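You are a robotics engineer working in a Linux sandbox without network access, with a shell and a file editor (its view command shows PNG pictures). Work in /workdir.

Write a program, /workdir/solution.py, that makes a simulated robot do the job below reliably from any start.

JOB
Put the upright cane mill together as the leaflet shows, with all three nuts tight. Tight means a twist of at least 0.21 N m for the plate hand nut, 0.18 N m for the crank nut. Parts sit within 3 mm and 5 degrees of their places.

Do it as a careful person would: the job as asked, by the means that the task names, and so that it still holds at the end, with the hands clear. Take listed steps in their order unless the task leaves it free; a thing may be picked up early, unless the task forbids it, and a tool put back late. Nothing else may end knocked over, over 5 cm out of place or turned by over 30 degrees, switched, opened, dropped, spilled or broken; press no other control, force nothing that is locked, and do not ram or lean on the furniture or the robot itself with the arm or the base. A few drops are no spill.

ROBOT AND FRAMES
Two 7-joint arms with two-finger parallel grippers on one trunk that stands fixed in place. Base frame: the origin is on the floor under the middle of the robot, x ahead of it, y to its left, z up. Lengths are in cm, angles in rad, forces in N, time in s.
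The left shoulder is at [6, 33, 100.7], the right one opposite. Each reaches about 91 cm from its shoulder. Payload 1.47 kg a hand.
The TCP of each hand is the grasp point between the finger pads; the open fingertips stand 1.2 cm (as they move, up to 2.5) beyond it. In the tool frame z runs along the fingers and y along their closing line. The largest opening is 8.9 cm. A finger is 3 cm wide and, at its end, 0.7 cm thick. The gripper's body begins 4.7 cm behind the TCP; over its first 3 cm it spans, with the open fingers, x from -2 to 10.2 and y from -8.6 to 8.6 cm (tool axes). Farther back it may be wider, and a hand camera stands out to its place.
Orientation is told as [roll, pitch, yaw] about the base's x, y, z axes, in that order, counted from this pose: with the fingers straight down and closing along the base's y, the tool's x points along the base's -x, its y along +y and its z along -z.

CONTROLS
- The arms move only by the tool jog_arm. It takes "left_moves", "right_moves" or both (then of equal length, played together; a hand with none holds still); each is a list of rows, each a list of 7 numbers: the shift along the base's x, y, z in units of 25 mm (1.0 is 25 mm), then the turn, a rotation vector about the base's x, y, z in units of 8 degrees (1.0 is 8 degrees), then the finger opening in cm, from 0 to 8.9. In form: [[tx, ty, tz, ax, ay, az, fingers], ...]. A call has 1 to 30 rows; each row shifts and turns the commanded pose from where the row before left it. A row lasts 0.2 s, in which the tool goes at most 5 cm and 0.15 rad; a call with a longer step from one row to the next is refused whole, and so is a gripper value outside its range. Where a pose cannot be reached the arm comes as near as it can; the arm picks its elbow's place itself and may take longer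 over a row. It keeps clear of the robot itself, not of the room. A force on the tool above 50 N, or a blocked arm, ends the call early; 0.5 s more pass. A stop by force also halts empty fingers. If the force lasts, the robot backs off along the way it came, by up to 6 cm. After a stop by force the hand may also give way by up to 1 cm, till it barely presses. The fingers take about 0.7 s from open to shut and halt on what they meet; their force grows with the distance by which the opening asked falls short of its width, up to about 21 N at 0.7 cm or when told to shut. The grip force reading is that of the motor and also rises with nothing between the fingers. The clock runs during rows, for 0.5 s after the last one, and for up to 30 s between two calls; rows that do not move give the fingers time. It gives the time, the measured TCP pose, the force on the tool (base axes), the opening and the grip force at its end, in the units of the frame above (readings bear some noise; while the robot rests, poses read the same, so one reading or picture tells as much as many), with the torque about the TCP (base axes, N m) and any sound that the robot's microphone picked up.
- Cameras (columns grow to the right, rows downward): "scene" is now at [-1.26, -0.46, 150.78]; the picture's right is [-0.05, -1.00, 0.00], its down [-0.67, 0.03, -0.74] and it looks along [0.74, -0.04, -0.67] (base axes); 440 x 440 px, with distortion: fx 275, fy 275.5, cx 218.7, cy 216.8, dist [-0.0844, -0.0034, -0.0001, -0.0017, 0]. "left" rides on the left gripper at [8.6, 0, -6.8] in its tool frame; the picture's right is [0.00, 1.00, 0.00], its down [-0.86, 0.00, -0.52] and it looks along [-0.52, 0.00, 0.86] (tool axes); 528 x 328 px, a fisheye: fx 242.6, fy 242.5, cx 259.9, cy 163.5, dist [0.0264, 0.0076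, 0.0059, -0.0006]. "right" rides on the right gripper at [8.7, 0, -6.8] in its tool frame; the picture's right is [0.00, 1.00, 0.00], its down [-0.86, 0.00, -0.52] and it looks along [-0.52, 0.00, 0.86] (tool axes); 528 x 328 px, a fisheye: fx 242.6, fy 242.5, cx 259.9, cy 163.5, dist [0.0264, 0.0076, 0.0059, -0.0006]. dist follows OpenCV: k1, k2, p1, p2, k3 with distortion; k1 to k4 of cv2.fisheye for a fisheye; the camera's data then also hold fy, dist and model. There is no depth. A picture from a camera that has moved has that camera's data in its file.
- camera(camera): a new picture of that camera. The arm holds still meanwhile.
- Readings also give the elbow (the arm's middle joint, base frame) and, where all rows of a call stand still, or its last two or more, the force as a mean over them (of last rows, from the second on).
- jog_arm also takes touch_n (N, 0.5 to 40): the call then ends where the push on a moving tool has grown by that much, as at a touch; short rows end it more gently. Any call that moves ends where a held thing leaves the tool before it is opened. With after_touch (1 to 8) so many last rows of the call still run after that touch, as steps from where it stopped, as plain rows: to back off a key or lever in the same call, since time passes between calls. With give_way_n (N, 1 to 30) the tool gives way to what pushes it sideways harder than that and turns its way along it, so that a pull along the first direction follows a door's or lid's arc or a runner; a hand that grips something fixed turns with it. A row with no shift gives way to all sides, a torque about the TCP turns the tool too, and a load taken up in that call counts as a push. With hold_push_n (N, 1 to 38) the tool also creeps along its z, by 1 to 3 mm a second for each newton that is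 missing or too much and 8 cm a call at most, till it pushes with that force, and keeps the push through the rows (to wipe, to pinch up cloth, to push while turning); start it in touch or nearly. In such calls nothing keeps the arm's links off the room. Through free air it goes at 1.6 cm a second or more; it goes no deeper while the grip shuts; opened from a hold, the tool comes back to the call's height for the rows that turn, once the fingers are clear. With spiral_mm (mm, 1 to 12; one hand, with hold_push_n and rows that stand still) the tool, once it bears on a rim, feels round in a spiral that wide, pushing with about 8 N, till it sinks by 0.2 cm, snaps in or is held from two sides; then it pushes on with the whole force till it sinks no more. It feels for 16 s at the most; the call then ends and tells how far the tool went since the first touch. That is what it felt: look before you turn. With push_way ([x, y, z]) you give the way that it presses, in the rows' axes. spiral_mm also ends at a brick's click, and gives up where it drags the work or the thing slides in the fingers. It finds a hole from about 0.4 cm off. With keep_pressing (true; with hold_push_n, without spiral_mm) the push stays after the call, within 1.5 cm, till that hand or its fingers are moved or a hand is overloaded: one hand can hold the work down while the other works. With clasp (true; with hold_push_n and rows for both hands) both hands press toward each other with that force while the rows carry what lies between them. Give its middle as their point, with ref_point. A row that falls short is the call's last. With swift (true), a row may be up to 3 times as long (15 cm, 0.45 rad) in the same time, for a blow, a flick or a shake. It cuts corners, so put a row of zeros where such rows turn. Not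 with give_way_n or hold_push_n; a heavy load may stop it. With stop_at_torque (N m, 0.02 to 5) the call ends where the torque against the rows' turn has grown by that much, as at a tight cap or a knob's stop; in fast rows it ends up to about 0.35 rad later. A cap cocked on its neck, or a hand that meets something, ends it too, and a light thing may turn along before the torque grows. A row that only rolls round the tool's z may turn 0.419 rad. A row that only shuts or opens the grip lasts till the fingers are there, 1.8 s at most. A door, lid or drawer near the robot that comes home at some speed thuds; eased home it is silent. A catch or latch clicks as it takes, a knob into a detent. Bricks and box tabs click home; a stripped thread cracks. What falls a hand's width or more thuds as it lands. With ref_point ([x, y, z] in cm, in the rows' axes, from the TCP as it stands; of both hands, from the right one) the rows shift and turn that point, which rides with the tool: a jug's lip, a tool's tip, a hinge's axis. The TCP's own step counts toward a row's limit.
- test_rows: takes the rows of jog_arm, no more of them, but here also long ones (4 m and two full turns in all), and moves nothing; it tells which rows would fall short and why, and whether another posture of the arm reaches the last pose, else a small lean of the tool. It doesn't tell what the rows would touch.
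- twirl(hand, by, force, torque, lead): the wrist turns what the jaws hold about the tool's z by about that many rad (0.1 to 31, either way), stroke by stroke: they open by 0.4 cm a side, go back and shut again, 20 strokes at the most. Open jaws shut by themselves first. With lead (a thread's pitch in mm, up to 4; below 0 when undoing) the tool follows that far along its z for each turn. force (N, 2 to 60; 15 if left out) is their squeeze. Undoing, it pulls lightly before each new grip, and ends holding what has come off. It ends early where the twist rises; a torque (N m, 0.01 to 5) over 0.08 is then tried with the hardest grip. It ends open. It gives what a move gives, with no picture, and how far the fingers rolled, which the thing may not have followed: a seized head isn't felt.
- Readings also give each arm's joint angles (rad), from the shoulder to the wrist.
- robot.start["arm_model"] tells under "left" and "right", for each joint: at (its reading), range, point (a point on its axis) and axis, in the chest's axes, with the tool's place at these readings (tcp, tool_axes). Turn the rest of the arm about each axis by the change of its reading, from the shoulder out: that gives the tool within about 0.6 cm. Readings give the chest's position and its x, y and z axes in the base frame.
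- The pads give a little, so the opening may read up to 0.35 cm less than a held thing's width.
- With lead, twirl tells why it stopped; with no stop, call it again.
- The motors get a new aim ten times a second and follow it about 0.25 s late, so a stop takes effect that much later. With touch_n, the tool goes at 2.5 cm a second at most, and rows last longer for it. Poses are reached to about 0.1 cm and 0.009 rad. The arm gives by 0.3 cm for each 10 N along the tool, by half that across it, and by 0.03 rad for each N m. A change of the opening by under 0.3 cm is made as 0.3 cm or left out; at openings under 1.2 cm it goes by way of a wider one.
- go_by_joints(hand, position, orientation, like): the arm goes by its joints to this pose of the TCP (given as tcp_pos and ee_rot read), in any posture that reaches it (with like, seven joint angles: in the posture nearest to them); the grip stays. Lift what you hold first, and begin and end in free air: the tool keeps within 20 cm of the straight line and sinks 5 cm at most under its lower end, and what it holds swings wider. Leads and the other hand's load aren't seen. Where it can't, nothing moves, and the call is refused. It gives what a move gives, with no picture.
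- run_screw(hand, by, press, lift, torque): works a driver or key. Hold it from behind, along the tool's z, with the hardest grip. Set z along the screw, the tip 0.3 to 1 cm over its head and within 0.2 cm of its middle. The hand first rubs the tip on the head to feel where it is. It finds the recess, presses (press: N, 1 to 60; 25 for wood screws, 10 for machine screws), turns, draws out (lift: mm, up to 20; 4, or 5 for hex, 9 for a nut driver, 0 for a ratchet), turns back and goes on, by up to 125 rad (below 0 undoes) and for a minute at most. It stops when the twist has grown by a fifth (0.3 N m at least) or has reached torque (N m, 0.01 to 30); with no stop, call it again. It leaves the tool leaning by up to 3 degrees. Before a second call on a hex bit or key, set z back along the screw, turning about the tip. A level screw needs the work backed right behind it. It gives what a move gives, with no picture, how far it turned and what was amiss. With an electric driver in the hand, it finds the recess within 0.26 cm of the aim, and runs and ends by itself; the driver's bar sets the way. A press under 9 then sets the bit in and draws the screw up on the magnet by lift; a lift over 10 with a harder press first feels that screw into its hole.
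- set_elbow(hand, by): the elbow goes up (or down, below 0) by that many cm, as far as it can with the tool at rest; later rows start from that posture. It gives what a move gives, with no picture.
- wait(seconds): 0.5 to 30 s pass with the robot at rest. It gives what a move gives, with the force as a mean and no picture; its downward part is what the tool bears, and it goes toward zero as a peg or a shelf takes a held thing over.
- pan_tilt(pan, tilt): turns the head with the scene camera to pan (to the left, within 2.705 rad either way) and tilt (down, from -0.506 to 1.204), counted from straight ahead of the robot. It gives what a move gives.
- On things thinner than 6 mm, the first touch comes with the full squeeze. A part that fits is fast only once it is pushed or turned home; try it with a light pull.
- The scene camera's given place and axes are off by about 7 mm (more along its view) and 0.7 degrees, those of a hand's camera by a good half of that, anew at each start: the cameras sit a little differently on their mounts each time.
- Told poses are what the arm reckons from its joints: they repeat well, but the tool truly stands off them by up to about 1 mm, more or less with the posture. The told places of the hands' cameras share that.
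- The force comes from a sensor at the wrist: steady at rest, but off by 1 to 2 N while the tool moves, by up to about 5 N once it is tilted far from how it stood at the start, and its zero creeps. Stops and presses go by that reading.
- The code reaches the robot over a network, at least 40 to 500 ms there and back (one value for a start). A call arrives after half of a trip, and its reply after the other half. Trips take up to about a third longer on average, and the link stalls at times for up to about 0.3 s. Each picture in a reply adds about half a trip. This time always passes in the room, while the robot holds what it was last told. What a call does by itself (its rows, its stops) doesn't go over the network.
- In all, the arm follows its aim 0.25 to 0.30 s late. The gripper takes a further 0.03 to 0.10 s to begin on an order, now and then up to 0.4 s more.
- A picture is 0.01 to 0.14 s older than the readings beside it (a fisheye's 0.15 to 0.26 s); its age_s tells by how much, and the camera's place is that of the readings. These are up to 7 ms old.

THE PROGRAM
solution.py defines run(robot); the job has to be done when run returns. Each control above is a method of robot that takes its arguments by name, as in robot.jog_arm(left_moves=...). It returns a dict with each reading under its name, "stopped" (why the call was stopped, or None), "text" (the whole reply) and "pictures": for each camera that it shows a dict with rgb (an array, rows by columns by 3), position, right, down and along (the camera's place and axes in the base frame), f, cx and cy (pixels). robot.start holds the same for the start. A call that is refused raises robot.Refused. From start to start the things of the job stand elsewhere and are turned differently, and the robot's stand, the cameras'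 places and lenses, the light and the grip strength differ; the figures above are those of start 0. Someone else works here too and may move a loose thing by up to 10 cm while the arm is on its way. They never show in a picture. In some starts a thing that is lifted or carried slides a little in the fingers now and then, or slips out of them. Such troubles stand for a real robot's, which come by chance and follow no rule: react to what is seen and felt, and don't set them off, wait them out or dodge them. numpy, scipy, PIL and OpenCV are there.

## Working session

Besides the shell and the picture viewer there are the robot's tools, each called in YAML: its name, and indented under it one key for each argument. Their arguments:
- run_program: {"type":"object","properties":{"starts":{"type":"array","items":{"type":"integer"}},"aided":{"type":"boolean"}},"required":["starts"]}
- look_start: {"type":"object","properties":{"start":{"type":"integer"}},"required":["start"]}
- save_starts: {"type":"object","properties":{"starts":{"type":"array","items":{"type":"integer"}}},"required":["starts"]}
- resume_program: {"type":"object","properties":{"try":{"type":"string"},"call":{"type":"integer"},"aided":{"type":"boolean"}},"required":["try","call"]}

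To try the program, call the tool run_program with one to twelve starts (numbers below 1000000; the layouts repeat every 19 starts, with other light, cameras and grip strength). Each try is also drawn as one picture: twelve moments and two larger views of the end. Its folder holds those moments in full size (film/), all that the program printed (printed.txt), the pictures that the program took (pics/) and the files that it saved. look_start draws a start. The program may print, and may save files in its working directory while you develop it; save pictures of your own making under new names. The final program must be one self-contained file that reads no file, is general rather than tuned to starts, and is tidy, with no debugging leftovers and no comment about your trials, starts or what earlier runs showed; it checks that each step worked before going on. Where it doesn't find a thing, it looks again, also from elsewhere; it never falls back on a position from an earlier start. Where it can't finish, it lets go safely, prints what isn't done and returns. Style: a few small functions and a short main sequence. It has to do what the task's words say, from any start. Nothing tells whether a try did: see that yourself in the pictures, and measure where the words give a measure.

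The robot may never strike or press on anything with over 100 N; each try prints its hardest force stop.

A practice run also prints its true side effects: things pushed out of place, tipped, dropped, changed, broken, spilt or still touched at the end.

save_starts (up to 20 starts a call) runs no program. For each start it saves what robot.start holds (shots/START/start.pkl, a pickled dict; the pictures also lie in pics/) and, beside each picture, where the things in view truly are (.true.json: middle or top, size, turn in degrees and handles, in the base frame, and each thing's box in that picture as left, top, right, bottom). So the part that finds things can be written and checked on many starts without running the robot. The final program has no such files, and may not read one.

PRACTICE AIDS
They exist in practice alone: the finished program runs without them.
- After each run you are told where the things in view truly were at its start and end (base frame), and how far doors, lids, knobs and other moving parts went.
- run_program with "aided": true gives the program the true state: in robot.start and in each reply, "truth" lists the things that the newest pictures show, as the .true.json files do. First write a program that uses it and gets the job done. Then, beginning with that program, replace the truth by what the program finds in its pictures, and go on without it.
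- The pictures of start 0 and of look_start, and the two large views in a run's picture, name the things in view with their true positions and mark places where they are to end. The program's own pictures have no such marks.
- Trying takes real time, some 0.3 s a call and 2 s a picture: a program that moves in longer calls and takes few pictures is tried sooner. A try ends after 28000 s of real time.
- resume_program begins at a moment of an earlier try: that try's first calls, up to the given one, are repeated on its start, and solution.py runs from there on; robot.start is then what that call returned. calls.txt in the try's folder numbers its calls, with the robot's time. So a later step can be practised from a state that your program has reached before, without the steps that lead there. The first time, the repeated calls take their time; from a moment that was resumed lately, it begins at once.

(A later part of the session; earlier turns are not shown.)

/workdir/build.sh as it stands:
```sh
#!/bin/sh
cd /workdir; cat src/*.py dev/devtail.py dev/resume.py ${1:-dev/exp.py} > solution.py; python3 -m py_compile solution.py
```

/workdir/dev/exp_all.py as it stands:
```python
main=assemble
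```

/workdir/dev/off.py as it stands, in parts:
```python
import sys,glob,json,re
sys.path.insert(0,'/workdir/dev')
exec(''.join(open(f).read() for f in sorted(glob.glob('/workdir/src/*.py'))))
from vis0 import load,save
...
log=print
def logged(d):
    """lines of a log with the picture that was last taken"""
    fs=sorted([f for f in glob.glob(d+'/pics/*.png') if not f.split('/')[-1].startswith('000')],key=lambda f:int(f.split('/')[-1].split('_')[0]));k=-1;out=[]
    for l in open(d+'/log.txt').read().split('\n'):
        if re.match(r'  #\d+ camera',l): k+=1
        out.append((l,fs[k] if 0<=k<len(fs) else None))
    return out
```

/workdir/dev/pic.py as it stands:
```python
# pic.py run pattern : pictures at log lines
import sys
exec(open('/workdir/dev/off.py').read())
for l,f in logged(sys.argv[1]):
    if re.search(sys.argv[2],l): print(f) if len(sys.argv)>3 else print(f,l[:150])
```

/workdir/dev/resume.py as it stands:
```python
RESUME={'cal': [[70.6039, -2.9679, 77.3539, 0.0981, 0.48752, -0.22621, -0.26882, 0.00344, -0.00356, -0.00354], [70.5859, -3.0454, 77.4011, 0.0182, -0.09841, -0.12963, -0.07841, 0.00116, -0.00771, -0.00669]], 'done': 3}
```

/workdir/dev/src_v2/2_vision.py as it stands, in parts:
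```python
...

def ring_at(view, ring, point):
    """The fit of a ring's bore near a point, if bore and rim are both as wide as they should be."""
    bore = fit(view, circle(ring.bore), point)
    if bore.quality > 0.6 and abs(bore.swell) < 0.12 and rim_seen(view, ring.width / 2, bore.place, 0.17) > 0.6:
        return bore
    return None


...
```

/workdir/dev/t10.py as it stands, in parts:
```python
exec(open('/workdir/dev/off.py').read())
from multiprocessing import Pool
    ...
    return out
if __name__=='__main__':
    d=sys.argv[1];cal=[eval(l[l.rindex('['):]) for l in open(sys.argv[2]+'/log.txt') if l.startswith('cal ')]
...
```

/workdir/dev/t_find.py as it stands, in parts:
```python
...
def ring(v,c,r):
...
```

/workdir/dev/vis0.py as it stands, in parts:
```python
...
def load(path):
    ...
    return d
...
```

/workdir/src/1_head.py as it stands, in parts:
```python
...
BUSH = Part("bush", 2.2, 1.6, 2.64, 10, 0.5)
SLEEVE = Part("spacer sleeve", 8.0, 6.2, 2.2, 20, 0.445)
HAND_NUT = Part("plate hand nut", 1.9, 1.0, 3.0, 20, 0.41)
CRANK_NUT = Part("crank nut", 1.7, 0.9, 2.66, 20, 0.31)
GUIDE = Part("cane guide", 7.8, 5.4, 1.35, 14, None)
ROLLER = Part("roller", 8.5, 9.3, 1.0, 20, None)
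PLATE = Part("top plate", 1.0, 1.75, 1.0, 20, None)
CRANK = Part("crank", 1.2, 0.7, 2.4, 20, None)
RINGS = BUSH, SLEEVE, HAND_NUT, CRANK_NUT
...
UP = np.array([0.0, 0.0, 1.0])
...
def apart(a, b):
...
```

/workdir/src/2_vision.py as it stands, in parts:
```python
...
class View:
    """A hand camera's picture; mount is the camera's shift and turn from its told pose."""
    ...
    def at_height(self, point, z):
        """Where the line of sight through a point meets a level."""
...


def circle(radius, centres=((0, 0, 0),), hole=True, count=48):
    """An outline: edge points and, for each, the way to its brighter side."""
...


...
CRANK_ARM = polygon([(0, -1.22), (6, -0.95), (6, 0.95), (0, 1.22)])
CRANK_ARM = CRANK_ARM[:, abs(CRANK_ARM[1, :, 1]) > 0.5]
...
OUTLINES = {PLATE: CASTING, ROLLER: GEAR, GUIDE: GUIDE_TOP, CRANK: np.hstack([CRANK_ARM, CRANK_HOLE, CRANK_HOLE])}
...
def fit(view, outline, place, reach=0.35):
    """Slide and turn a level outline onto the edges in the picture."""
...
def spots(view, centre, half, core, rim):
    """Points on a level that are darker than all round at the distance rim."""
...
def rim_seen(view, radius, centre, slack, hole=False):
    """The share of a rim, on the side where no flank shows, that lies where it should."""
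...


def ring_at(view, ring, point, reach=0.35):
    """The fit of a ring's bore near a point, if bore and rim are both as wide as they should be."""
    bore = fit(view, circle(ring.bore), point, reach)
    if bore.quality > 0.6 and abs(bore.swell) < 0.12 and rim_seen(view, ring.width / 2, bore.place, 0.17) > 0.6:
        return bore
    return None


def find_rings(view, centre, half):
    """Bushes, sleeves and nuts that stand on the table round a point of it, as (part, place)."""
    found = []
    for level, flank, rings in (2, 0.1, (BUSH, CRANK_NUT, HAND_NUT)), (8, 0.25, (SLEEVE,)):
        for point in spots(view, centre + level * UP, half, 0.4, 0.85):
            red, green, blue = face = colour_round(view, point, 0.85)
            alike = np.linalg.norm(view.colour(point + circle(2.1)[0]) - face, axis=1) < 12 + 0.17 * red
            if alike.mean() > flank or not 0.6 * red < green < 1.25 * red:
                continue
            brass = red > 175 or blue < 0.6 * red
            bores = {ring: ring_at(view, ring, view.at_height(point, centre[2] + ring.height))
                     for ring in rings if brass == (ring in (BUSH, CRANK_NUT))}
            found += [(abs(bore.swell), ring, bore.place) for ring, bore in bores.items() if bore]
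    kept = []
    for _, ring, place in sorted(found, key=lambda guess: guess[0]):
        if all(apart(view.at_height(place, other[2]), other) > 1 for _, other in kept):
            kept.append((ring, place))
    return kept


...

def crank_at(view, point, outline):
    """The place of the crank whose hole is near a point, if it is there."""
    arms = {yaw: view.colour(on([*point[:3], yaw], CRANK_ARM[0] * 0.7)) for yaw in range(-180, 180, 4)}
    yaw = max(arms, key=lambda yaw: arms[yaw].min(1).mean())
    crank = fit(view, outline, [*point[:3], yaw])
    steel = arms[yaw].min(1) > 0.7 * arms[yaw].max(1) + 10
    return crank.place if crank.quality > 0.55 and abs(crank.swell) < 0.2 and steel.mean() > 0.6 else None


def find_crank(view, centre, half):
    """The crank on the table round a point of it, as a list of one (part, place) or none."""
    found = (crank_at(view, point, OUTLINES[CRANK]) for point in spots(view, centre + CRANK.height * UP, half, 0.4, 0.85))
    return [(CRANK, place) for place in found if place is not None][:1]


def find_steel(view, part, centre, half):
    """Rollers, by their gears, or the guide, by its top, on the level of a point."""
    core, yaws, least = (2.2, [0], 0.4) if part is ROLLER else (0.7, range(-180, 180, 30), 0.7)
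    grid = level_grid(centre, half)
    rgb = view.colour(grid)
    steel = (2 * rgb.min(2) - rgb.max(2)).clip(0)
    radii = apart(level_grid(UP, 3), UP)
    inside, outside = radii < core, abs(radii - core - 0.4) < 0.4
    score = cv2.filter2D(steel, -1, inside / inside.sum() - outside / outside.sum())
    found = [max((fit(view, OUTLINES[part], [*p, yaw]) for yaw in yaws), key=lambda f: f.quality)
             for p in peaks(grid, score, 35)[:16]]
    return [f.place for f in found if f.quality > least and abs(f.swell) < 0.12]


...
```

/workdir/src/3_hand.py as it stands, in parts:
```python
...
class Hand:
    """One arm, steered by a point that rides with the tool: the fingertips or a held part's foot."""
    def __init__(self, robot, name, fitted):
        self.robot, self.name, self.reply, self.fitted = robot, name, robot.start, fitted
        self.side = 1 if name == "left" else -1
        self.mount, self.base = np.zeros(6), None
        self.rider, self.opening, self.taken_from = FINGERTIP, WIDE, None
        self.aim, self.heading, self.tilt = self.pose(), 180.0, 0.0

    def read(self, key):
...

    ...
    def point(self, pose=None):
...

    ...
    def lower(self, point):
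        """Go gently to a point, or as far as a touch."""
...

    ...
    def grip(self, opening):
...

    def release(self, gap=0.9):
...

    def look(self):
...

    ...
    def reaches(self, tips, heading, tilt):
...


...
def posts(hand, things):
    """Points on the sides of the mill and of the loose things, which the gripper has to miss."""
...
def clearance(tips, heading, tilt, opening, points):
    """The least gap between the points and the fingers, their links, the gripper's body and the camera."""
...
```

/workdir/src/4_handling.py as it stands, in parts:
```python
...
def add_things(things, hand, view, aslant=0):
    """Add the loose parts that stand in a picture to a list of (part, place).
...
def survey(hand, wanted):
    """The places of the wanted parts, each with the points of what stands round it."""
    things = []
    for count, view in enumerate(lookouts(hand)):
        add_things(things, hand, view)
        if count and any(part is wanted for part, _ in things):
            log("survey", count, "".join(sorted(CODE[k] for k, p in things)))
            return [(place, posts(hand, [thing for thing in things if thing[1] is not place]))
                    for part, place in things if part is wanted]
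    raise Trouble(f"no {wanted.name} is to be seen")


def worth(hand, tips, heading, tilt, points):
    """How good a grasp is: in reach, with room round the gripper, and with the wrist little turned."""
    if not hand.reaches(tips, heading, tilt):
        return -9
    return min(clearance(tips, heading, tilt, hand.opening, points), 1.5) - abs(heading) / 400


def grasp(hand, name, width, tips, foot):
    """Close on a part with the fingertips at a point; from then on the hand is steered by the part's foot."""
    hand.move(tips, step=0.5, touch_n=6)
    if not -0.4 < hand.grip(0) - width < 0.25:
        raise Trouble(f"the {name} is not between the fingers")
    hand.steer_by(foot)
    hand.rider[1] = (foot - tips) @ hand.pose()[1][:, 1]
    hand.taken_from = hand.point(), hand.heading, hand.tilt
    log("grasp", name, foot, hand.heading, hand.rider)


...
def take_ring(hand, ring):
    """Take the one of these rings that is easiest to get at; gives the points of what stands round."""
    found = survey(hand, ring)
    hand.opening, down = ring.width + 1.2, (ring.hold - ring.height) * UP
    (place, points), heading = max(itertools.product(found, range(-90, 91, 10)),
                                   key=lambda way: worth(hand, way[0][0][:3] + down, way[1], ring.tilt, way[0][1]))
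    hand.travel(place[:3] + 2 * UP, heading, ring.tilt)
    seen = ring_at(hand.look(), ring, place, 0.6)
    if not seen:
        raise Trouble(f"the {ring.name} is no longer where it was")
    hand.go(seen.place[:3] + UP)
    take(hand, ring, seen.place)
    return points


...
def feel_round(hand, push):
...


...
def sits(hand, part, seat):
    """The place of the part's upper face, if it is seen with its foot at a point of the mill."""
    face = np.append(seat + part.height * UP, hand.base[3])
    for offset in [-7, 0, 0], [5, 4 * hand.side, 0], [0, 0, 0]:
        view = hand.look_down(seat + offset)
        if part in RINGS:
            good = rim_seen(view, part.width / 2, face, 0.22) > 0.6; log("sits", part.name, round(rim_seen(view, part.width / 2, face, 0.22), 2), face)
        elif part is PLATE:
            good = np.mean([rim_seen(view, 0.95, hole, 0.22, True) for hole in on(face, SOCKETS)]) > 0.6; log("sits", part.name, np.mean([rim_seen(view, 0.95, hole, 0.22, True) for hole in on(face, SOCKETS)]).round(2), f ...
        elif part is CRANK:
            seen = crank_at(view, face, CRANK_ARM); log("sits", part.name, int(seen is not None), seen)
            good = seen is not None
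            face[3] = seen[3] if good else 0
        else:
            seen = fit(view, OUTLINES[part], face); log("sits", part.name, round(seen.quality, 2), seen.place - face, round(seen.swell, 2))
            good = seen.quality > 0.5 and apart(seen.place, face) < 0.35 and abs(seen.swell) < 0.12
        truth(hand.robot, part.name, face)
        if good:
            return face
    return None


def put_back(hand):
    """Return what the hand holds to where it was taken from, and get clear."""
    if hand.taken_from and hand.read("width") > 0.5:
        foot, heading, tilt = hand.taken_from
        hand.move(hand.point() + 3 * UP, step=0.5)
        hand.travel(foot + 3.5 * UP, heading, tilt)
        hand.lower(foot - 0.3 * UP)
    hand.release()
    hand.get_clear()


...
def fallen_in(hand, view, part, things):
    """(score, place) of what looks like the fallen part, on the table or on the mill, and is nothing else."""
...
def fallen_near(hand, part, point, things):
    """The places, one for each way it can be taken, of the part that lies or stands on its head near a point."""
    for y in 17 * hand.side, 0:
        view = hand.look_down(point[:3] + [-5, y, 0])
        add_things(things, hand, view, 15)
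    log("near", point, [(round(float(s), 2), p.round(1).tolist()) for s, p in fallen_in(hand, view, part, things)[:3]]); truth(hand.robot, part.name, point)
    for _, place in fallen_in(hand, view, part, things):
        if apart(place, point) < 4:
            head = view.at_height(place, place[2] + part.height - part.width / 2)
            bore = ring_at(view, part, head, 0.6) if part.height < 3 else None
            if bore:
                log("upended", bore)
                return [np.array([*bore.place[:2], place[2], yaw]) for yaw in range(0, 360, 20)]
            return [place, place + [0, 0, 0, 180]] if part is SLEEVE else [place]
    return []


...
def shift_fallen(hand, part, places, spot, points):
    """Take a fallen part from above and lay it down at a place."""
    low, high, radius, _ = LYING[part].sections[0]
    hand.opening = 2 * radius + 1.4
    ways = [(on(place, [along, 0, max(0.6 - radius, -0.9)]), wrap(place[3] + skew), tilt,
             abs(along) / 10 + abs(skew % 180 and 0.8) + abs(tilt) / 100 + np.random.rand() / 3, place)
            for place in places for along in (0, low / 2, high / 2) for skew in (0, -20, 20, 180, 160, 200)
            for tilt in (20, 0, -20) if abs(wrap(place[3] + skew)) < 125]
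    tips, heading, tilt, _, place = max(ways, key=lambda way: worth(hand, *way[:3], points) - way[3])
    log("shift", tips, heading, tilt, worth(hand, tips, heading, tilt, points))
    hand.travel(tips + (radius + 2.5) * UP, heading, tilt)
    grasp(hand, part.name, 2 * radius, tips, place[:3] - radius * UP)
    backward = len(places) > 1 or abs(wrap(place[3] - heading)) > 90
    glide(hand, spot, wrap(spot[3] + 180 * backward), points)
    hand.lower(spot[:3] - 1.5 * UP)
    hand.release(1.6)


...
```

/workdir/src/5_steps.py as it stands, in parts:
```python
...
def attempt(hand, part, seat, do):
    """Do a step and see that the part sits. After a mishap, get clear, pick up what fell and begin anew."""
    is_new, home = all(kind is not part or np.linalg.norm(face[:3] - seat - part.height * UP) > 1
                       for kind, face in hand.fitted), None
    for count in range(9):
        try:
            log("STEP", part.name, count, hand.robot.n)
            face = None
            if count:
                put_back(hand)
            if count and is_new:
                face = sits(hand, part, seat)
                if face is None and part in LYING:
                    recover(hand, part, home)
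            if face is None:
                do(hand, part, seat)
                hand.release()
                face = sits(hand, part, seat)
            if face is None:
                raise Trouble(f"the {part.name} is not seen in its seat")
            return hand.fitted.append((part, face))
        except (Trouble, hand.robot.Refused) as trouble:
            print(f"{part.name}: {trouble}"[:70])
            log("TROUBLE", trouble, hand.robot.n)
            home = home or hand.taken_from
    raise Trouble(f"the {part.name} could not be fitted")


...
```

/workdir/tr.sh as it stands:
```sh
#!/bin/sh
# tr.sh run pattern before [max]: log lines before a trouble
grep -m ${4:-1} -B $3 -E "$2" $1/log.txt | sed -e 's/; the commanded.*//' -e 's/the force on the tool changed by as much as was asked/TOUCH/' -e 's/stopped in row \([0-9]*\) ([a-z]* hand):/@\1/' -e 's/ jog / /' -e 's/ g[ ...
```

```bash
cd /workdir && python3 - <<'EOF'
p='src/2_vision.py';s=open(p).read()
s=s.replace('''def crank_at(view, point, outline):''','''def crank_at(view, point, outline, least):''').replace("crank.quality > 0.55 and","crank.quality > least and")
s=s.replace('''    found = (crank_at(view, point, OUTLINES[CRANK]) for point in spots(view, centre + CRANK.height * UP, half, 0.4, 0.85))
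    return [(CRANK, place) for place in found if place is not None][:1]''','''    holes = spots(view, centre + CRANK.height * UP, half, 0.4, 0.85)
    found = (crank_at(view, hole, OUTLINES[CRANK], 0.7) for hole in holes)
    return [(CRANK, place) for place in found if place is not None][:1]''')
s=s.replace("range(-180, 180, 30), 0.7)","range(-180, 180, 30), 0.86)")
open(p,'w').write(s)
p='src/4_handling.py';s=open(p).read()
s=s.replace("crank_at(view, face, CRANK_ARM)","crank_at(view, face, CRANK_ARM, 0.55)").replace("hand.grip(0) - width < 0.25","hand.grip(0) - width < 0.35")
s=s.replace('''        hand.lower(foot - 0.3 * UP)
    hand.release()''','''        if hand.lower(foot - 0.3 * UP) and hand.point()[2] > foot[2] + 1:
            feel_round(hand, 8)
    hand.release()''')
open(p,'w').write(s)
EOF
cat > dev/t11.py <<'EOF'
exec(open('/workdir/dev/off.py').read())
import time
class R: start=json.load(open('runs/021_start24/pics/000_left.json')) and {f'{h}_{k}':[0,0,0] for h in('left','right') for k in('tcp_pos','ee_rot')}
CODE={BUSH:'b',SLEEVE:'s',HAND_NUT:'n',CRANK_NUT:'k',GUIDE:'g',ROLLER:'r',PLATE:'p',CRANK:'c'}
def mk(name,calrun):
    cal=[eval(l[l.rindex('['):]) for l in open(calrun+'/log.txt') if l.startswith('cal ')][name=='left']
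    h=Hand(R,name,[]);h.base,h.mount=np.array(cal[:4]),np.array(cal[4:]);return h
def before(run,pat,n,k=0):
    L=logged(run);i=[i for i,(l,f) in enumerate(L) if re.search(pat,l)][k]
    return list(dict.fromkeys(f for l,f in L[:i+1]))[-n:]
if __name__=='__main__':
    h=mk('left','runs/021_start24');th=[];vs=[View(load(f),h.mount) for f in before('runs/024_start24',r'hints \[\]',9)]
    t=time.time()
    for v in vs: add_things(th,h,v,15)
    print(time.time()-t,[(CODE[k],p.round().tolist()) for k,p in th])
    print([(round(s,2),p.round()) for v in vs for s,p in fallen_in(h,v,ROLLER,th)],time.time()-t)
EOF
python3 dev/t11.py; cat dev/t_find.py | head -40
```

```text
9.25191044807434 [('c', [75.0, -23.0, 75.0, -81.0]), ('s', [57.0, -33.0, 82.0, 0.0]), ('n', [69.0, -26.0, 76.0, 0.0]), ('b', [63.0, -23.0, 76.0, 0.0]), ('p', [58.0, 20.0, 75.0, -0.0]), ('r', [71.0, 20.0, 83.0, -0.0]), ('b', [57.0, -26.0, 76.0, 0.0]), ('n', [71.0, -18.0, 76.0, 0.0]), ('b', [59.0, -18.0, 76.0, 0.0]), ('s', [71.0, -13.0, 82.0, 0.0])]
[(np.float64(0.77), array([ 57.,  -2.,  76., 288.])), (np.float64(0.8), array([ 58.,  -3.,  76., 288.])), (np.float64(0.82), array([ 57.,  -2.,  76., 288.]))] 47.29722833633423
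from vis0 import *
import pickle,itertools,sys
from scipy.ndimage import maximum_filter
def fit_circle(v,c,r,outer=False,reach=(.3,.2),n=48):
    c=np.array(c,float);a=np.arange(n)*2*np.pi/n;D=np.c_[np.cos(a),np.sin(a),0*a]
    for h in reach:
        t=np.arange(-h,h+.01,.02)
        g=np.diff(v.sample(c+D[:,None]*(r+t)[None,:,None]),axis=1)
        g=cv2.GaussianBlur(g,(9,1),2)
        g=np.linalg.norm(g,axis=2) if outer else g[...,0]+.5*g[...,1]
        m=g.max(1);w=np.clip(g-.6*m[:,None],0,None);e=(w*(t[:-1]+.01)).sum(1)/(w.sum(1)+1e-9)
        ok=(m>.2*np.percentile(m,75))&(abs(e)<.8*h)&(m>.3)
        A=np.c_[D[:,:2],np.ones(n)];W=ok*1.
        for sc in (.3,.15,.08,.05,.04,.04):
            x=np.linalg.lstsq(A*W[:,None],e*W,rcond=None)[0];res=e-A@x;W=ok/(1+(res/sc)**2)
        c[:2]+=x[:2]
    return c,r+x[2],np.mean(ok&(abs(res)<.06))
K=dict(bush=(2.2,1.32,.5),cnut=(1.7,1.33,.31),nut=(1.9,1.52,.41),sleeve=(8,1.1,.445))
def ring(v,c,r):
    a=np.arange(24)*2*np.pi/24;return v.sample((c+r*np.c_[np.cos(a),np.sin(a),0*a])[None])[0]
for s in (0,8,10,13,16,18):
    T={}
    for c in ['scene','left','right']:
        for t in json.load(open(f'shots/{s}/pics/000_{c}.true.json'))['things']: T[tuple(t['centre'])]=t['name']
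    for f in sorted(glob.glob(f'runs/006_start{s}/pics/*_right.png'))[1:]:
        v=View(load(f))
        for k,(h,R,r) in K.items():
            z=74+h;im=np.log(np.clip(v.top([68,-30,z],25,.1)[...,:2].mean(2),0,None)+15)
            core=cv2.GaussianBlur(im,(0,0),r*4);sm=cv2.GaussianBlur(im,(0,0),1.2);d=(r+R)/2*10
            sc=np.min([np.roll(sm,(int(round(d*np.cos(a))),int(round(d*np.sin(a)))),(0,1)) for a in np.arange(12)*np.pi/6],0)-core
            for i,j in zip(*np.nonzero((sc==maximum_filter(sc,15))&(sc>.1))):
                c,rb,q=fit_circle(v,[93-i*.1,-5-j*.1,z],r);c2,ro,q2=fit_circle(v,c,R,True)
                col=np.median(ring(v,c,(r+R)/2),0)
                brass=col[0]>100 and col[0]>.93*col[1] and col[1]>.6*col[0]
                if brass!=(k in('bush','cnut')) or col[1]<.6*col[0] or q<.6 or q2<.5 or abs(ro-R)>.2 or np.linalg.norm(c-c2)>.2: continue
                d,n=min((np.linalg.norm(np.array(t[:2])-c[:2]),n) for t,n in T.items())
                print(k,n[-6:] if d<1.2 else 'none',s,f[-13:-10],c[:2].round(1),'%.2f r %.2f %.2f R %.2f %.2f'%(sc[i,j],rb,q,ro,q2),col.astype(int))
```

```bash
cd /workdir && python3 - <<'EOF'
p='src/4_handling.py';s=open(p).read()
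s=s.replace('''        if count and any(part is wanted for part, _ in things):
            log("survey", count, "".join(sorted(CODE[k] for k, p in things)))
            return [(place, posts(hand, [thing for thing in things if thing[1] is not place]))
                    for part, place in things if part is wanted]
''','''        if count > hand.mishaps // 2 and any(part is wanted for part, _ in things):
            log("survey", count, "".join(sorted(CODE[k] for k, p in things)))
            return [(place, posts(hand, [thing for thing in things if thing[1] is not place]))
                    for part, place in things if part is wanted]
''')
s=s.replace('''    """How good a grasp is: in reach, with room round the gripper, and with the wrist little turned."""
    if not hand.reaches(tips, heading, tilt):
        return -9
    return min(clearance(tips, heading, tilt, hand.opening, points), 1.5) - abs(heading) / 400''','''    """How good a grasp is: in reach, with room round it, the wrist little turned. After mishaps any with room will do."""
    if not hand.reaches(tips, heading, tilt):
        return -9
    room = clearance(tips, heading, tilt, hand.opening, points)
    return min(room, 0.7) + np.random.rand() / 5 if hand.mishaps > 1 else min(room, 1.5) - abs(heading) / 400''')
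s=s.replace(" + np.random.rand() / 3, place)",", place)")
open(p,'w').write(s)
p='src/3_hand.py';s=open(p).read()
s=s.replace("self.mount, self.base = np.zeros(6), None","self.mount, self.base, self.mishaps = np.zeros(6), None, 0")
open(p,'w').write(s)
p='src/5_steps.py';s=open(p).read()
s=s.replace("            face = None\n            if count:","            face, hand.mishaps = None, count\n            if count:")
open(p,'w').write(s)
EOF
python3 dev/pic.py runs/018_start29 "TROUBLE.*sleeve"; python3 mont.py m.png 3 2 crop=164,60,364,260 $(python3 dev/pic.py runs/018_start29 "TROUBLE.*sleeve" f | head -2); grep "^cal" runs/018_start29/log.txt
```

```text
runs/018_start29/pics/342_right.png TROUBLE the spacer sleeve is no longer where it was 298
runs/018_start29/pics/353_right.png TROUBLE the spacer sleeve is no longer where it was 308
```

View /workdir/m.png

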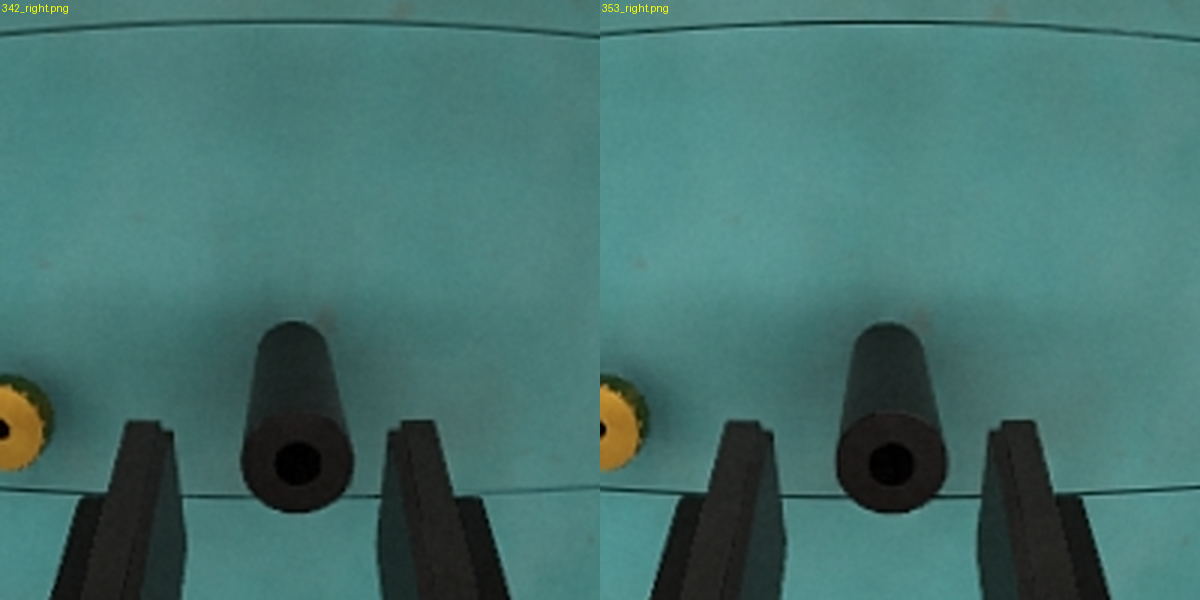

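```bash
cd /workdir && python3 - <<'EOF'
p='src/2_vision.py';s=open(p).read()
s=s.replace("def ring_at(view, ring, point, reach=0.35):","def ring_at(view, ring, point):").replace("bore = fit(view, circle(ring.bore), point, reach)","bore = fit(view, circle(ring.bore), point)")
s=s.replace('''def find_rings(''','''def ring_near(view, ring, point):
    bores = (ring_at(view, ring, spot) for spot in spots(view, point, 2.5, 0.4, 0.85) if apart(spot, point) < 1.2)
    return next(filter(None, bores), None)


def find_rings(''')
open(p,'w').write(s)
p='src/4_handling.py';s=open(p).read()
s=s.replace("ring_at(hand.look(), ring, place, 0.6)","ring_near(hand.look(), ring, place)").replace("ring_at(view, part, head, 0.6)","ring_near(view, part, head)")
open(p,'w').write(s)
EOF
cat > dev/t12.py <<'EOF'
exec(open('/workdir/dev/off.py').read())
for d in sorted(glob.glob('runs/018_*'))+sorted(glob.glob('runs/021_*')):
    out=[]
    for l,f in logged(d):
        m=re.match(r'(grasp|TROUBLE the) (bush|spacer sleeve|plate hand nut|crank nut) (\[|is no longer)',l)
        if m:
            r=[r for r in RINGS if r.name==m[2]][0];v=View(load(f),np.zeros(6))
            p=v.at_height(v.eye+v.axes@[0,.2 if r.tilt==20 else .17,1],74+r.height)
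            b=ring_near(v,r,p);out.append(m[1][0]+m[2][0]+(':%.2f/%.2f'%(b.quality,rim_seen(v,r.width/2,b.place,.17)) if b else ':NONE'))
    print(d[5:],' '.join(o for o in out if '1.00/1.00' not in o),len(out))
EOF
python3 dev/t12.py
```

```text
018_start24  11
018_start29 Ts:1.00/0.92 Ts:1.00/0.92 gb:1.00/0.96 Tb:NONE 13
018_start32  9
018_start35  14
018_start37 gb:NONE gb:NONE Tb:NONE gb:NONE gs:NONE gb:NONE gp:NONE gc:NONE 13
018_start38  11
018_start39 gs:1.00/0.96 Tp:NONE 12
018_start40 gb:1.00/0.92 gs:0.92/1.00 gs:0.96/1.00 Tp:NONE gp:0.73/1.00 10
018_start41 Tb:NONE 4
018_start42 Tb:NONE 14
018_start44 gs:0.98/1.00 gb:1.00/0.96 gp:1.00/0.96 12
018_start45  11
021_start24  9
021_start32 gs:1.00/0.88 9
```

```bash
cd /workdir && cat > dev/t13.py <<'EOF'
exec(open('/workdir/dev/off.py').read())
for l,f in logged('runs/018_start37'):
    m=re.match(r'(grasp) (bush|spacer sleeve|plate hand nut|crank nut) \[(.*?)\]',l)
    if m:
        r=[r for r in RINGS if r.name==m[2]][0];v=View(load(f),np.zeros(6))
        p=np.array(m[3].split(),float)+r.height*UP
        b=ring_near(v,r,p);print(m[2],b and (b.place[:2]-p[:2],round(b.quality,2)))
EOF
python3 dev/t13.py; ./build.sh dev/exp_all.py
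```

```text
Traceback (most recent call last):
  File "/workdir/dev/t13.py", line 6, in <module>
    p=np.array(m[3].split(),float)+r.height*UP
      ~~~~~~~~~~~~~~~~~~~~~~~~~~~~^~~~~~~~~~~~
ValueError: operands could not be broadcast together with shapes (4,) (3,) 
```

```bash
cd /workdir && sed -i 's/float)+r.height\*UP/float)[:3]/' dev/t13.py && python3 dev/t13.py | sed 's/np.float64//'
```

```text
bush (array([0.48, 0.19]), (1.0))
bush (array([0.48, 0.19]), (1.0))
bush (array([0.48, 0.19]), (1.0))
spacer sleeve (array([0.46, 0.18]), (1.0))
spacer sleeve (array([0.46, 0.18]), (1.0))
bush (array([0.48, 0.19]), (1.0))
bush (array([0.48, 0.19]), (1.0))
bush (array([0.48, 0.19]), (1.0))
bush (array([0.39, 0.34]), (1.0))
plate hand nut (array([0.46, 0.19]), (1.0))
plate hand nut (array([0.47, 0.19]), (1.0))
crank nut (array([0.46, 0.18]), (1.0))
```

run_program:
  starts: [29,35,37,40,41,32]
  aided: true

```text
start 29: the program ran to its end; ended at 1736 s after 912 calls; force stops 0; side effects: cm plate is still touched; picture: runs/025_start29/film.png
truly, at the start (base frame, cm): brass bush middle [56.9, -20.2, 75.1], turned -61.0 degrees; brass bush middle [52.0, -24.2, 75.1], turned -93.0 degrees; brass bush middle [55.4, -33.7, 75.1], turned -88.0 degrees; brass bush middle [62.3, -19.8, 75.1], turned -89.0 degrees; brass bush middle [63.6, -25.6, 75.1], turned -105.0 degrees; brass bush middle [75.0, -37.3, 75.1], turned -59.0 degrees; driving roller middle [71.0, 37.5, 81.7], turned -90.0 degrees; side roller middle [71.0, 29.0, 79.9], turned -90.0 degrees; side roller middle [71.0, 20.5, 79.9], turned -90.0 degrees; cane guide middle [71.1, 14.2, 78.6], turned -90.0 degrees; spacer sleeve middle [68.0, -45.7, 78.0], turned -70.0 degrees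; spacer sleeve middle [60.8, -38.4, 78.0], turned -65.0 degrees; mill top plate middle [58.1, 26.1, 75.5], turned -101.0 degrees; mill crank middle [83.0, -26.4, 76.7], turned -80.0 degrees; plate hand nut middle [59.4, -11.4, 74.9], turned -86.0 degrees; plate hand nut middle [70.4, -24.1, 74.9], turned -114.0 degrees
truly, at the end (base frame, cm): brass bush middle [67.5, 0.8, 86.3], turned 2.0 degrees; brass bush middle [67.4, -6.9, 86.3], turned 10.0 degrees; brass bush middle [70.6, -3.0, 86.3], turned -60.0 degrees; driving roller middle [70.6, -3.0, 83.8], turned -91.0 degrees; side roller middle [67.4, -6.9, 82.0], turned -102.0 degrees; side roller middle [67.4, 0.9, 82.0], turned -97.0 degrees; cane guide middle [66.8, -3.0, 79.7], turned -90.0 degrees; spacer sleeve middle [69.9, -10.8, 81.4], turned -45.0 degrees; spacer sleeve middle [70.0, 4.8, 81.4], turned -55.0 degrees; mill top plate middle [69.0, -3.0, 86.9], turned -90.0 degrees; mill crank middle [83.0, -26.4, 76.7], turned -80.0 degrees; plate hand nut middle [59.4, -11.4, 74.9], turned -86.0 degrees; plate hand nut middle [70.0, 4.8, 87.3], turned -93.0 degrees; crank nut middle [66.2, -37.1, 74.9], turned -61.0 degrees; leaflet middle [100.0, -0.5, 87.3], turned -85.0 degrees
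plate hand nut: stopped in row 7 (right hand): the held thing left the
plate hand nut: the right hand falls short of its aim
plate hand nut: the right hand falls short of its aim
plate hand nut: the right hand falls short of its aim
plate hand nut: the right hand falls short of its aim
plate hand nut: the right hand falls short of its aim
plate hand nut: the right hand falls short of its aim
plate hand nut: the right hand falls short of its aim
plate hand nut: the right hand falls short of its aim
plate hand nut: the right hand falls short of its aim
GAVE UP the plate hand nut could not be fitted

start 35: the program ran to its end; ended at 962 s after 470 calls; force stops 0; side effects: none; picture: runs/025_start35/film.png
truly, at the start (base frame, cm): brass bush middle [61.7, -16.2, 75.1], turned -63.0 degrees; brass bush middle [57.6, -28.4, 75.1], turned -69.0 degrees; brass bush middle [54.9, -35.5, 75.1], turned -96.0 degrees; brass bush middle [53.5, -21.1, 75.1], turned -117.0 degrees; brass bush middle [63.4, -23.9, 75.1], turned -109.0 degrees; brass bush middle [64.4, -30.8, 75.1], turned -109.0 degrees; driving roller middle [71.0, 37.5, 81.7], turned -90.0 degrees; side roller middle [71.0, 29.0, 79.9], turned -90.0 degrees; side roller middle [71.0, 20.5, 79.9], turned -90.0 degrees; cane guide middle [71.1, 14.2, 78.6], turned -90.0 degrees; spacer sleeve middle [69.1, -38.2, 78.0], turned -124.0 degrees; spacer sleeve middle [72.8, -45.3, 78.0], turned -119.0 degrees; mill top plate middle [58.2, 26.8, 75.5], turned -70.0 degrees; mill crank middle [85.5, -25.3, 76.7], turned -104.0 degrees; plate hand nut middle [71.8, -20.7, 74.9], turned -57.0 degrees; plate hand nut middle [76.1, -30.7, 74.9], turned -91.0 degrees
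truly, at the end (base frame, cm): brass bush middle [61.7, -16.2, 75.1], turned -63.0 degrees; brass bush middle [57.6, -28.4, 75.1], turned -69.0 degrees; brass bush middle [57.6, -21.5, 75.1], turned -111.0 degrees; brass bush middle [67.4, -6.8, 77.3], turned -117.0 degrees; brass bush middle [70.6, -2.9, 77.3], turned -108.0 degrees; brass bush middle [64.4, -30.8, 75.1], turned -109.0 degrees; driving roller middle [71.0, 37.5, 81.7], turned -90.0 degrees; side roller middle [71.0, 29.0, 79.9], turned -90.0 degrees; side roller middle [71.0, 20.5, 79.9], turned -90.0 degrees; cane guide middle [71.1, 14.2, 78.6], turned -90.0 degrees; spacer sleeve middle [69.1, -38.2, 78.0], turned -124.0 degrees; spacer sleeve middle [72.8, -45.3, 78.0], turned -119.0 degrees; mill top plate middle [58.2, 26.8, 75.5], turned -70.0 degrees; mill crank middle [85.5, -25.3, 76.7], turned -104.0 degrees; plate hand nut middle [71.8, -20.7, 74.9], turned -57.0 degrees; plate hand nut middle [76.1, -30.7, 74.9], turned -91.0 degrees
bush: stopped in row 9 (right hand): the held thing left the tool; the
bush: it found no way there; nothing moved
bush: it found no way there; nothing moved
bush: it found no way there; nothing moved
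bush: it found no way there; nothing moved
bush: it found no way there; nothing moved
bush: it found no way there; nothing moved
bush: it found no way there; nothing moved
bush: it found no way there; nothing moved
GAVE UP the bush could not be fitted

start 37: the program ran to its end; ended at 3076 s after 1428 calls; force stops 0; side effects: cm plate is still touched; picture: runs/025_start37/film.png
truly, at the start (base frame, cm): brass bush middle [59.3, -16.7, 75.1], turned -70.0 degrees; brass bush middle [52.6, -22.6, 75.1], turned -106.0 degrees; brass bush middle [57.6, -31.9, 75.1], turned -71.0 degrees; brass bush middle [54.4, -15.1, 75.1], turned -110.0 degrees; brass bush middle [74.7, -23.4, 75.1], turned -69.0 degrees; brass bush middle [64.3, -31.5, 75.1], turned -126.0 degrees; driving roller middle [71.0, 37.5, 81.7], turned -90.0 degrees; side roller middle [71.0, 29.0, 79.9], turned -90.0 degrees; side roller middle [71.0, 20.5, 79.9], turned -90.0 degrees; cane guide middle [71.1, 14.2, 78.6], turned -90.0 degrees; spacer sleeve middle [60.5, -36.5, 78.0], turned -84.0 degrees; spacer sleeve middle [52.7, -42.4, 78.0], turned -128.0 degrees; mill top plate middle [60.8, 23.3, 75.5], turned -96.0 degrees; mill crank middle [78.3, -14.8, 76.7], turned -94.0 degrees; plate hand nut middle [66.8, -24.6, 74.9], turned -70.0 degrees; plate hand nut middle [76.3, -29.5, 74.9], turned -110.0 degrees
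truly, at the end (base frame, cm): brass bush middle [67.4, -6.8, 86.3], turned -24.0 degrees; brass bush middle [70.6, -3.0, 86.3], turned -72.0 degrees; brass bush middle [67.4, 0.8, 86.3], turned -9.0 degrees; driving roller middle [70.6, -3.0, 83.8], turned -93.0 degrees; side roller middle [67.5, -6.8, 82.0], turned 1.0 degrees; side roller middle [67.4, 0.8, 82.0], turned -97.0 degrees; cane guide middle [66.8, -3.0, 79.7], turned -90.0 degrees; spacer sleeve middle [70.0, 4.8, 81.4], turned -62.0 degrees; spacer sleeve middle [70.0, -10.8, 81.4], turned -100.0 degrees; mill top plate middle [69.0, -3.0, 86.9], turned -90.0 degrees; mill crank middle [78.3, -14.8, 76.7], turned -94.0 degrees; plate hand nut middle [66.8, -24.6, 74.9], turned -70.0 degrees; plate hand nut middle [70.0, 4.8, 87.3], turned -97.0 degrees; crank nut middle [68.8, -37.2, 74.9], turned -84.0 degrees; leaflet middle [101.7, -11.7, 87.3], turned -103.0 degrees
bush: stopped in row 3 (right hand): the held thing left the tool; the
bush: it found no way there; nothing moved
bush: it found no way there; nothing moved
bush: it found no way there; nothing moved
bush: it found no way there; nothing moved
bush: it found no way there; nothing moved
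bush: stopped in row 6 (right hand): the held thing left the tool; the
roller: stopped in row 5 (left hand): the held thing left the tool; th
roller: stopped in row 7 (left hand): the held thing left the tool; th
roller: stopped in row 12 (left hand): the held thing left the tool; t
plate hand nut: the right hand falls short of its aim
plate hand nut: the right hand falls short of its aim
plate hand nut: the right hand falls short of its aim
plate hand nut: the right hand falls short of its aim
plate hand nut: the right hand falls short of its aim
plate hand nut: the right hand falls short of its aim
plate hand nut: the right hand falls short of its aim
plate hand nut: the right hand falls short of its aim
plate hand nut: the right hand falls short of its aim
GAVE UP the plate hand nut could not be fitted

start 40: the program ran to its end; ended at 859 s after 445 calls; force stops 0; side effects: none; picture: runs/025_start40/film.png
truly, at the start (base frame, cm): brass bush middle [53.2, -13.4, 75.1], turned -113.0 degrees; brass bush middle [54.4, -29.6, 75.1], turned -83.0 degrees; brass bush middle [52.0, -34.4, 75.1], turned -91.0 degrees; brass bush middle [59.7, -14.1, 75.1], turned -72.0 degrees; brass bush middle [62.4, -26.2, 75.1], turned -98.0 degrees; brass bush middle [63.3, -31.3, 75.1], turned -118.0 degrees; driving roller middle [71.0, 37.5, 81.7], turned -90.0 degrees; side roller middle [71.0, 29.0, 79.9], turned -90.0 degrees; side roller middle [71.0, 20.5, 79.9], turned -90.0 degrees; cane guide middle [71.1, 14.2, 78.6], turned -90.0 degrees; spacer sleeve middle [57.6, -40.1, 78.0], turned -121.0 degrees; spacer sleeve middle [63.1, -45.2, 78.0], turned -67.0 degrees; mill top plate middle [55.9, 24.5, 75.5], turned -84.0 degrees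; mill crank middle [79.9, -18.1, 76.7], turned -61.0 degrees; plate hand nut middle [67.1, -20.8, 74.9], turned -108.0 degrees; plate hand nut middle [71.1, -30.4, 74.9], turned -58.0 degrees
truly, at the end (base frame, cm): brass bush middle [70.6, -3.0, 77.3], turned -110.0 degrees; brass bush middle [54.4, -29.6, 75.1], turned -83.0 degrees; brass bush middle [52.0, -34.4, 75.1], turned -91.0 degrees; brass bush middle [57.5, -6.6, 75.1], turned -72.0 degrees; brass bush middle [62.4, -26.2, 75.1], turned -98.0 degrees; brass bush middle [63.3, -31.3, 75.1], turned -118.0 degrees; driving roller middle [71.0, 37.5, 81.7], turned -90.0 degrees; side roller middle [71.0, 29.0, 79.9], turned -90.0 degrees; side roller middle [71.0, 20.5, 79.9], turned -90.0 degrees; cane guide middle [71.1, 14.2, 78.6], turned -90.0 degrees; spacer sleeve middle [57.6, -40.1, 78.0], turned -121.0 degrees; spacer sleeve middle [63.1, -45.2, 78.0], turned -67.0 degrees; mill top plate middle [55.9, 24.5, 75.5], turned -84.0 degrees; mill crank middle [79.9, -18.1, 76.7], turned -61.0 degrees; plate hand nut middle [67.1, -20.8, 74.9], turned -108.0 degrees; plate hand nut middle [71.1, -30.4, 74.9], turned -58.0 degrees
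bush: stopped in row 5 (right hand): the held thing left the tool; the
bush: it found no way there; nothing moved
bush: it found no way there; nothing moved
bush: it found no way there; nothing moved
bush: it found no way there; nothing moved
bush: it found no way there; nothing moved
bush: it found no way there; nothing moved
bush: it found no way there; nothing moved
bush: it found no way there; nothing moved
GAVE UP the bush could not be fitted

start 41: the program ran to its end; ended at 3700 s after 1782 calls; force stops 4, the hardest at 55 N; side effects: none; picture: runs/025_start41/film.png
truly, at the start (base frame, cm): brass bush middle [57.0, -16.9, 75.1], turned -64.0 degrees; brass bush middle [54.9, -22.2, 75.1], turned -121.0 degrees; brass bush middle [52.5, -32.4, 75.1], turned -93.0 degrees; brass bush middle [59.9, -23.5, 75.1], turned -113.0 degrees; brass bush middle [74.8, -32.3, 75.1], turned -82.0 degrees; brass bush middle [58.2, -34.5, 75.1], turned -85.0 degrees; driving roller middle [71.0, 37.5, 81.7], turned -90.0 degrees; side roller middle [71.0, 29.0, 79.9], turned -90.0 degrees; side roller middle [71.0, 20.5, 79.9], turned -90.0 degrees; cane guide middle [71.1, 14.2, 78.6], turned -90.0 degrees; spacer sleeve middle [56.2, -44.2, 78.0], turned -67.0 degrees; spacer sleeve middle [73.1, -43.2, 78.0], turned -56.0 degrees; mill top plate middle [59.1, 19.6, 75.5], turned -83.0 degrees; mill crank middle [76.1, -23.3, 76.7], turned -101.0 degrees; plate hand nut middle [69.3, -19.9, 74.9], turned -76.0 degrees; plate hand nut middle [67.3, -25.9, 74.9], turned -85.0 degrees
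truly, at the end (base frame, cm): brass bush middle [67.4, -6.9, 86.3], turned 15.0 degrees; brass bush middle [70.6, -3.0, 86.3], turned -150.0 degrees; brass bush middle [67.4, 0.8, 86.3], turned 10.0 degrees; driving roller middle [70.6, -3.0, 83.8], turned -8.0 degrees; side roller middle [67.4, -6.9, 82.0], turned -106.0 degrees; side roller middle [67.3, 0.8, 82.0], turned -177.0 degrees; cane guide middle [66.8, -3.0, 79.7], turned -90.0 degrees; spacer sleeve middle [70.0, -10.8, 81.4], turned -53.0 degrees; spacer sleeve middle [67.5, 10.0, 78.2], turned -18.0 degrees; mill top plate middle [69.0, -3.0, 86.9], turned -91.0 degrees; mill crank middle [71.2, 0.9, 91.3], turned 82.0 degrees; plate hand nut middle [70.0, -10.8, 87.3], turned -58.0 degrees; plate hand nut middle [70.0, 4.8, 87.3], turned -65.0 degrees; crank nut middle [55.9, 1.2, 75.1], turned 129.0 degrees
roller: stopped in row 12 (left hand): the held thing left the tool; t
roller: the roller is not between the fingers
spacer sleeve: stopped in row 6 (right hand): the held thing left the 
spacer sleeve: stopped in row 3 (right hand): the force on the tool pa
spacer sleeve: stopped in row 3 (right hand): the force on the tool pa
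spacer sleeve: stopped in row 8 (right hand): the force on the tool pa
spacer sleeve: stopped in row 8 (right hand): the force on the tool pa
bush: stopped in row 10 (right hand): the held thing left the tool; th
crank nut: stopped in row 7 (right hand): the held thing left the tool
crank nut: stopped in row 7 (right hand): the held thing left the tool
crank nut: the crank nut is no longer where it was
crank nut: no crank nut is to be seen
crank nut: no crank nut is to be seen
crank nut: no crank nut is to be seen
crank nut: no crank nut is to be seen
crank nut: no crank nut is to be seen
crank nut: no crank nut is to be seen
GAVE UP the crank nut could not be fitted

start 32: the program ran to its end; ended at 1674 s after 834 calls; force stops 0; side effects: cm plate is still touched; picture: runs/025_start32/film.png
truly, at the start (base frame, cm): brass bush middle [56.5, -19.2, 75.1], turned -92.0 degrees; brass bush middle [54.4, -30.5, 75.1], turned -82.0 degrees; brass bush middle [53.1, -37.0, 75.1], turned -79.0 degrees; brass bush middle [64.9, -22.0, 75.1], turned -106.0 degrees; brass bush middle [60.1, -27.4, 75.1], turned -75.0 degrees; brass bush middle [63.5, -34.7, 75.1], turned -90.0 degrees; driving roller middle [71.0, 37.5, 81.7], turned -90.0 degrees; side roller middle [71.0, 29.0, 79.9], turned -90.0 degrees; side roller middle [71.0, 20.5, 79.9], turned -90.0 degrees; cane guide middle [71.1, 14.2, 78.6], turned -90.0 degrees; spacer sleeve middle [68.1, -42.8, 78.0], turned -59.0 degrees; spacer sleeve middle [60.3, -44.5, 78.0], turned -122.0 degrees; mill top plate middle [60.8, 25.0, 75.5], turned -98.0 degrees; mill crank middle [76.1, -25.6, 76.7], turned -98.0 degrees; plate hand nut middle [60.4, -13.0, 74.9], turned -94.0 degrees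; plate hand nut middle [70.4, -21.2, 74.9], turned -102.0 degrees
truly, at the end (base frame, cm): brass bush middle [67.4, -6.8, 86.3], turned 6.0 degrees; brass bush middle [67.5, 0.9, 86.3], turned -28.0 degrees; brass bush middle [70.7, -3.0, 86.3], turned -89.0 degrees; driving roller middle [70.7, -3.0, 83.8], turned -93.0 degrees; side roller middle [67.4, -6.8, 82.0], turned -106.0 degrees; side roller middle [67.5, 0.9, 82.0], turned -94.0 degrees; cane guide middle [66.7, -3.0, 79.7], turned -90.0 degrees; spacer sleeve middle [69.9, -10.8, 81.4], turned -52.0 degrees; spacer sleeve middle [70.0, 4.8, 81.4], turned -88.0 degrees; mill top plate middle [69.0, -2.9, 86.9], turned -90.0 degrees; mill crank middle [76.1, -25.6, 76.7], turned -98.0 degrees; plate hand nut middle [60.4, -13.0, 74.9], turned -94.0 degrees; plate hand nut middle [70.0, 4.8, 87.3], turned -78.0 degrees; crank nut middle [77.4, -34.2, 74.9], turned -75.0 degrees; leaflet middle [96.6, -13.5, 87.3], turned -105.0 degrees
plate hand nut: the right hand falls short of its aim
plate hand nut: the right hand falls short of its aim
plate hand nut: the right hand falls short of its aim
plate hand nut: the right hand falls short of its aim
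plate hand nut: the right hand falls short of its aim
plate hand nut: the right hand falls short of its aim
plate hand nut: the right hand falls short of its aim
plate hand nut: the right hand falls short of its aim
plate hand nut: the right hand falls short of its aim
GAVE UP the plate hand nut could not be fitted
```

```bash
cd /workdir; ./tr.sh runs/025_start32 "TROUBLE" 22 1 200; echo; ./tr.sh runs/025_start35 "TROUBLE it found" 4 1 200
```

```text
  #534 r t1122.9 [69.78 3.84 89.62] [0.002 0.356 -1.828] F[1.8 0.1 -0.7] w2.8 
  #535 r t1124.8 [69.73 3.87 89.63] [0.003 0.349 -1.901] F[0.7 1.4 -1.0] w2.76 
  #536 r t1126.8 [69.62 3.89 89.64] [0.006 0.353 -1.991] F[3.1 1.3 -1.0] w2.76 
  #537 r t1128.7 [69.56 3.95 89.64] [0.007 0.353 -2.073] F[2.4 -0.4 -1.0] w2.8 
  #538 r t1130.6 [69.48 3.97 89.64] [0.004 0.349 -2.161] F[3.1 0.8 -1.2] w2.83 
  #539 r t1132.5 [69.41 4.04 89.62] [0.003 0.356 -2.253] F[3.3 0.7 -1.0] w2.9 
  #540 r t1134.4 [69.36 4.06 89.61] [0.002 0.35 -2.338] F[0.5 -0.2 -1.2] w2.97 
  #541 r t1136.4 [69.34 4.18 89.62] [0.003 0.352 -2.43] F[0.3 0.5 -1.0] w3.01 
  #542 r t1138.2 [69.29 4.24 89.6] [0.001 0.347 -2.517] F[0.7 1.0 -1.1] w3.01 
  #543 r t1140.1 [69.26 4.29 89.61] [-0.002 0.347 -2.611] F[-0.7 1.0 -1.3] w2.97 
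  #544 r t1142.0 [69.22 4.37 89.59] [-0.004 0.351 -2.696] F[-0.7 0.5 -1.2] w2.9 
  #545 r t1143.9 [69.18 4.43 89.61] [-0.003 0.347 -2.782] F[-0.7 1.2 -1.3] w2.87 
  #546 r t1145.8 [69.14 4.49 89.61] [-0.002 0.348 -2.866] F[-1.7 0.1 -1.4] w2.8 
  #547 r t1147.7 [69.12 4.58 89.6] [0.002 0.349 -2.946] F[1.1 1.1 -1.5] w2.83 
  #548 r t1150.4 [69.12 4.66 89.6] [0.0 0.351 -3.038] F[-0.5 -0.2 -1.4] w2.87 
  #549 r t1152.3 [69.13 4.74 89.62] [0.005 0.349 -3.122] F[-0.7 0.6 -1.3] w2.97 
  #550 r t1154.5 [69.09 4.75 89.66] [0.005 0.347 -3.131] F[-0.6 0.1 -1.4] w3.85 
wrench [ 0.12  0.09 -0.02 -0.11  0.1   0.38  0.32  0.3   0.15  0.32  0.25  0.13  0.11  0.05 -0.15  0.15  0.47  0.28  0.31]
  #551 r t1155.8 [69.09 4.74 89.66] [0.005 0.347 -3.131] F[-0.8 0.2 -1.3] w4.17 
  #552 r t1159.3 [69.98 4.01 89.12] [0.0 0.356 -1.471] F[-0.4 2.5 4.8] w4.17 
  #553 r t1160.6 [70.01 3.98 89.11] [0.0 0.358 -1.485] F[-1.8 2.8 8.8] w4.2 
  #554 r t1161.9 [70.02 4.0 89.09] [-0.002 0.351 -1.484] F[-2.6 2.7 14.1] w4.23 
TROUBLE the right hand falls short of its aim 554

  #160 r t294.7 [59.33 12.71 99.48] [-0.002 0.545 3.14] F[0.0 0.0 -1.0] w8.83 
  #161 camera right
near [ 68.3   12.68  75.29 180.  ] [(0.52, [69.3, 13.2, 75.3, 270.0])]
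shift [69.27 13.18 74.61] -90.0 0 -9
TROUBLE it found no way there; nothing moved 161
```

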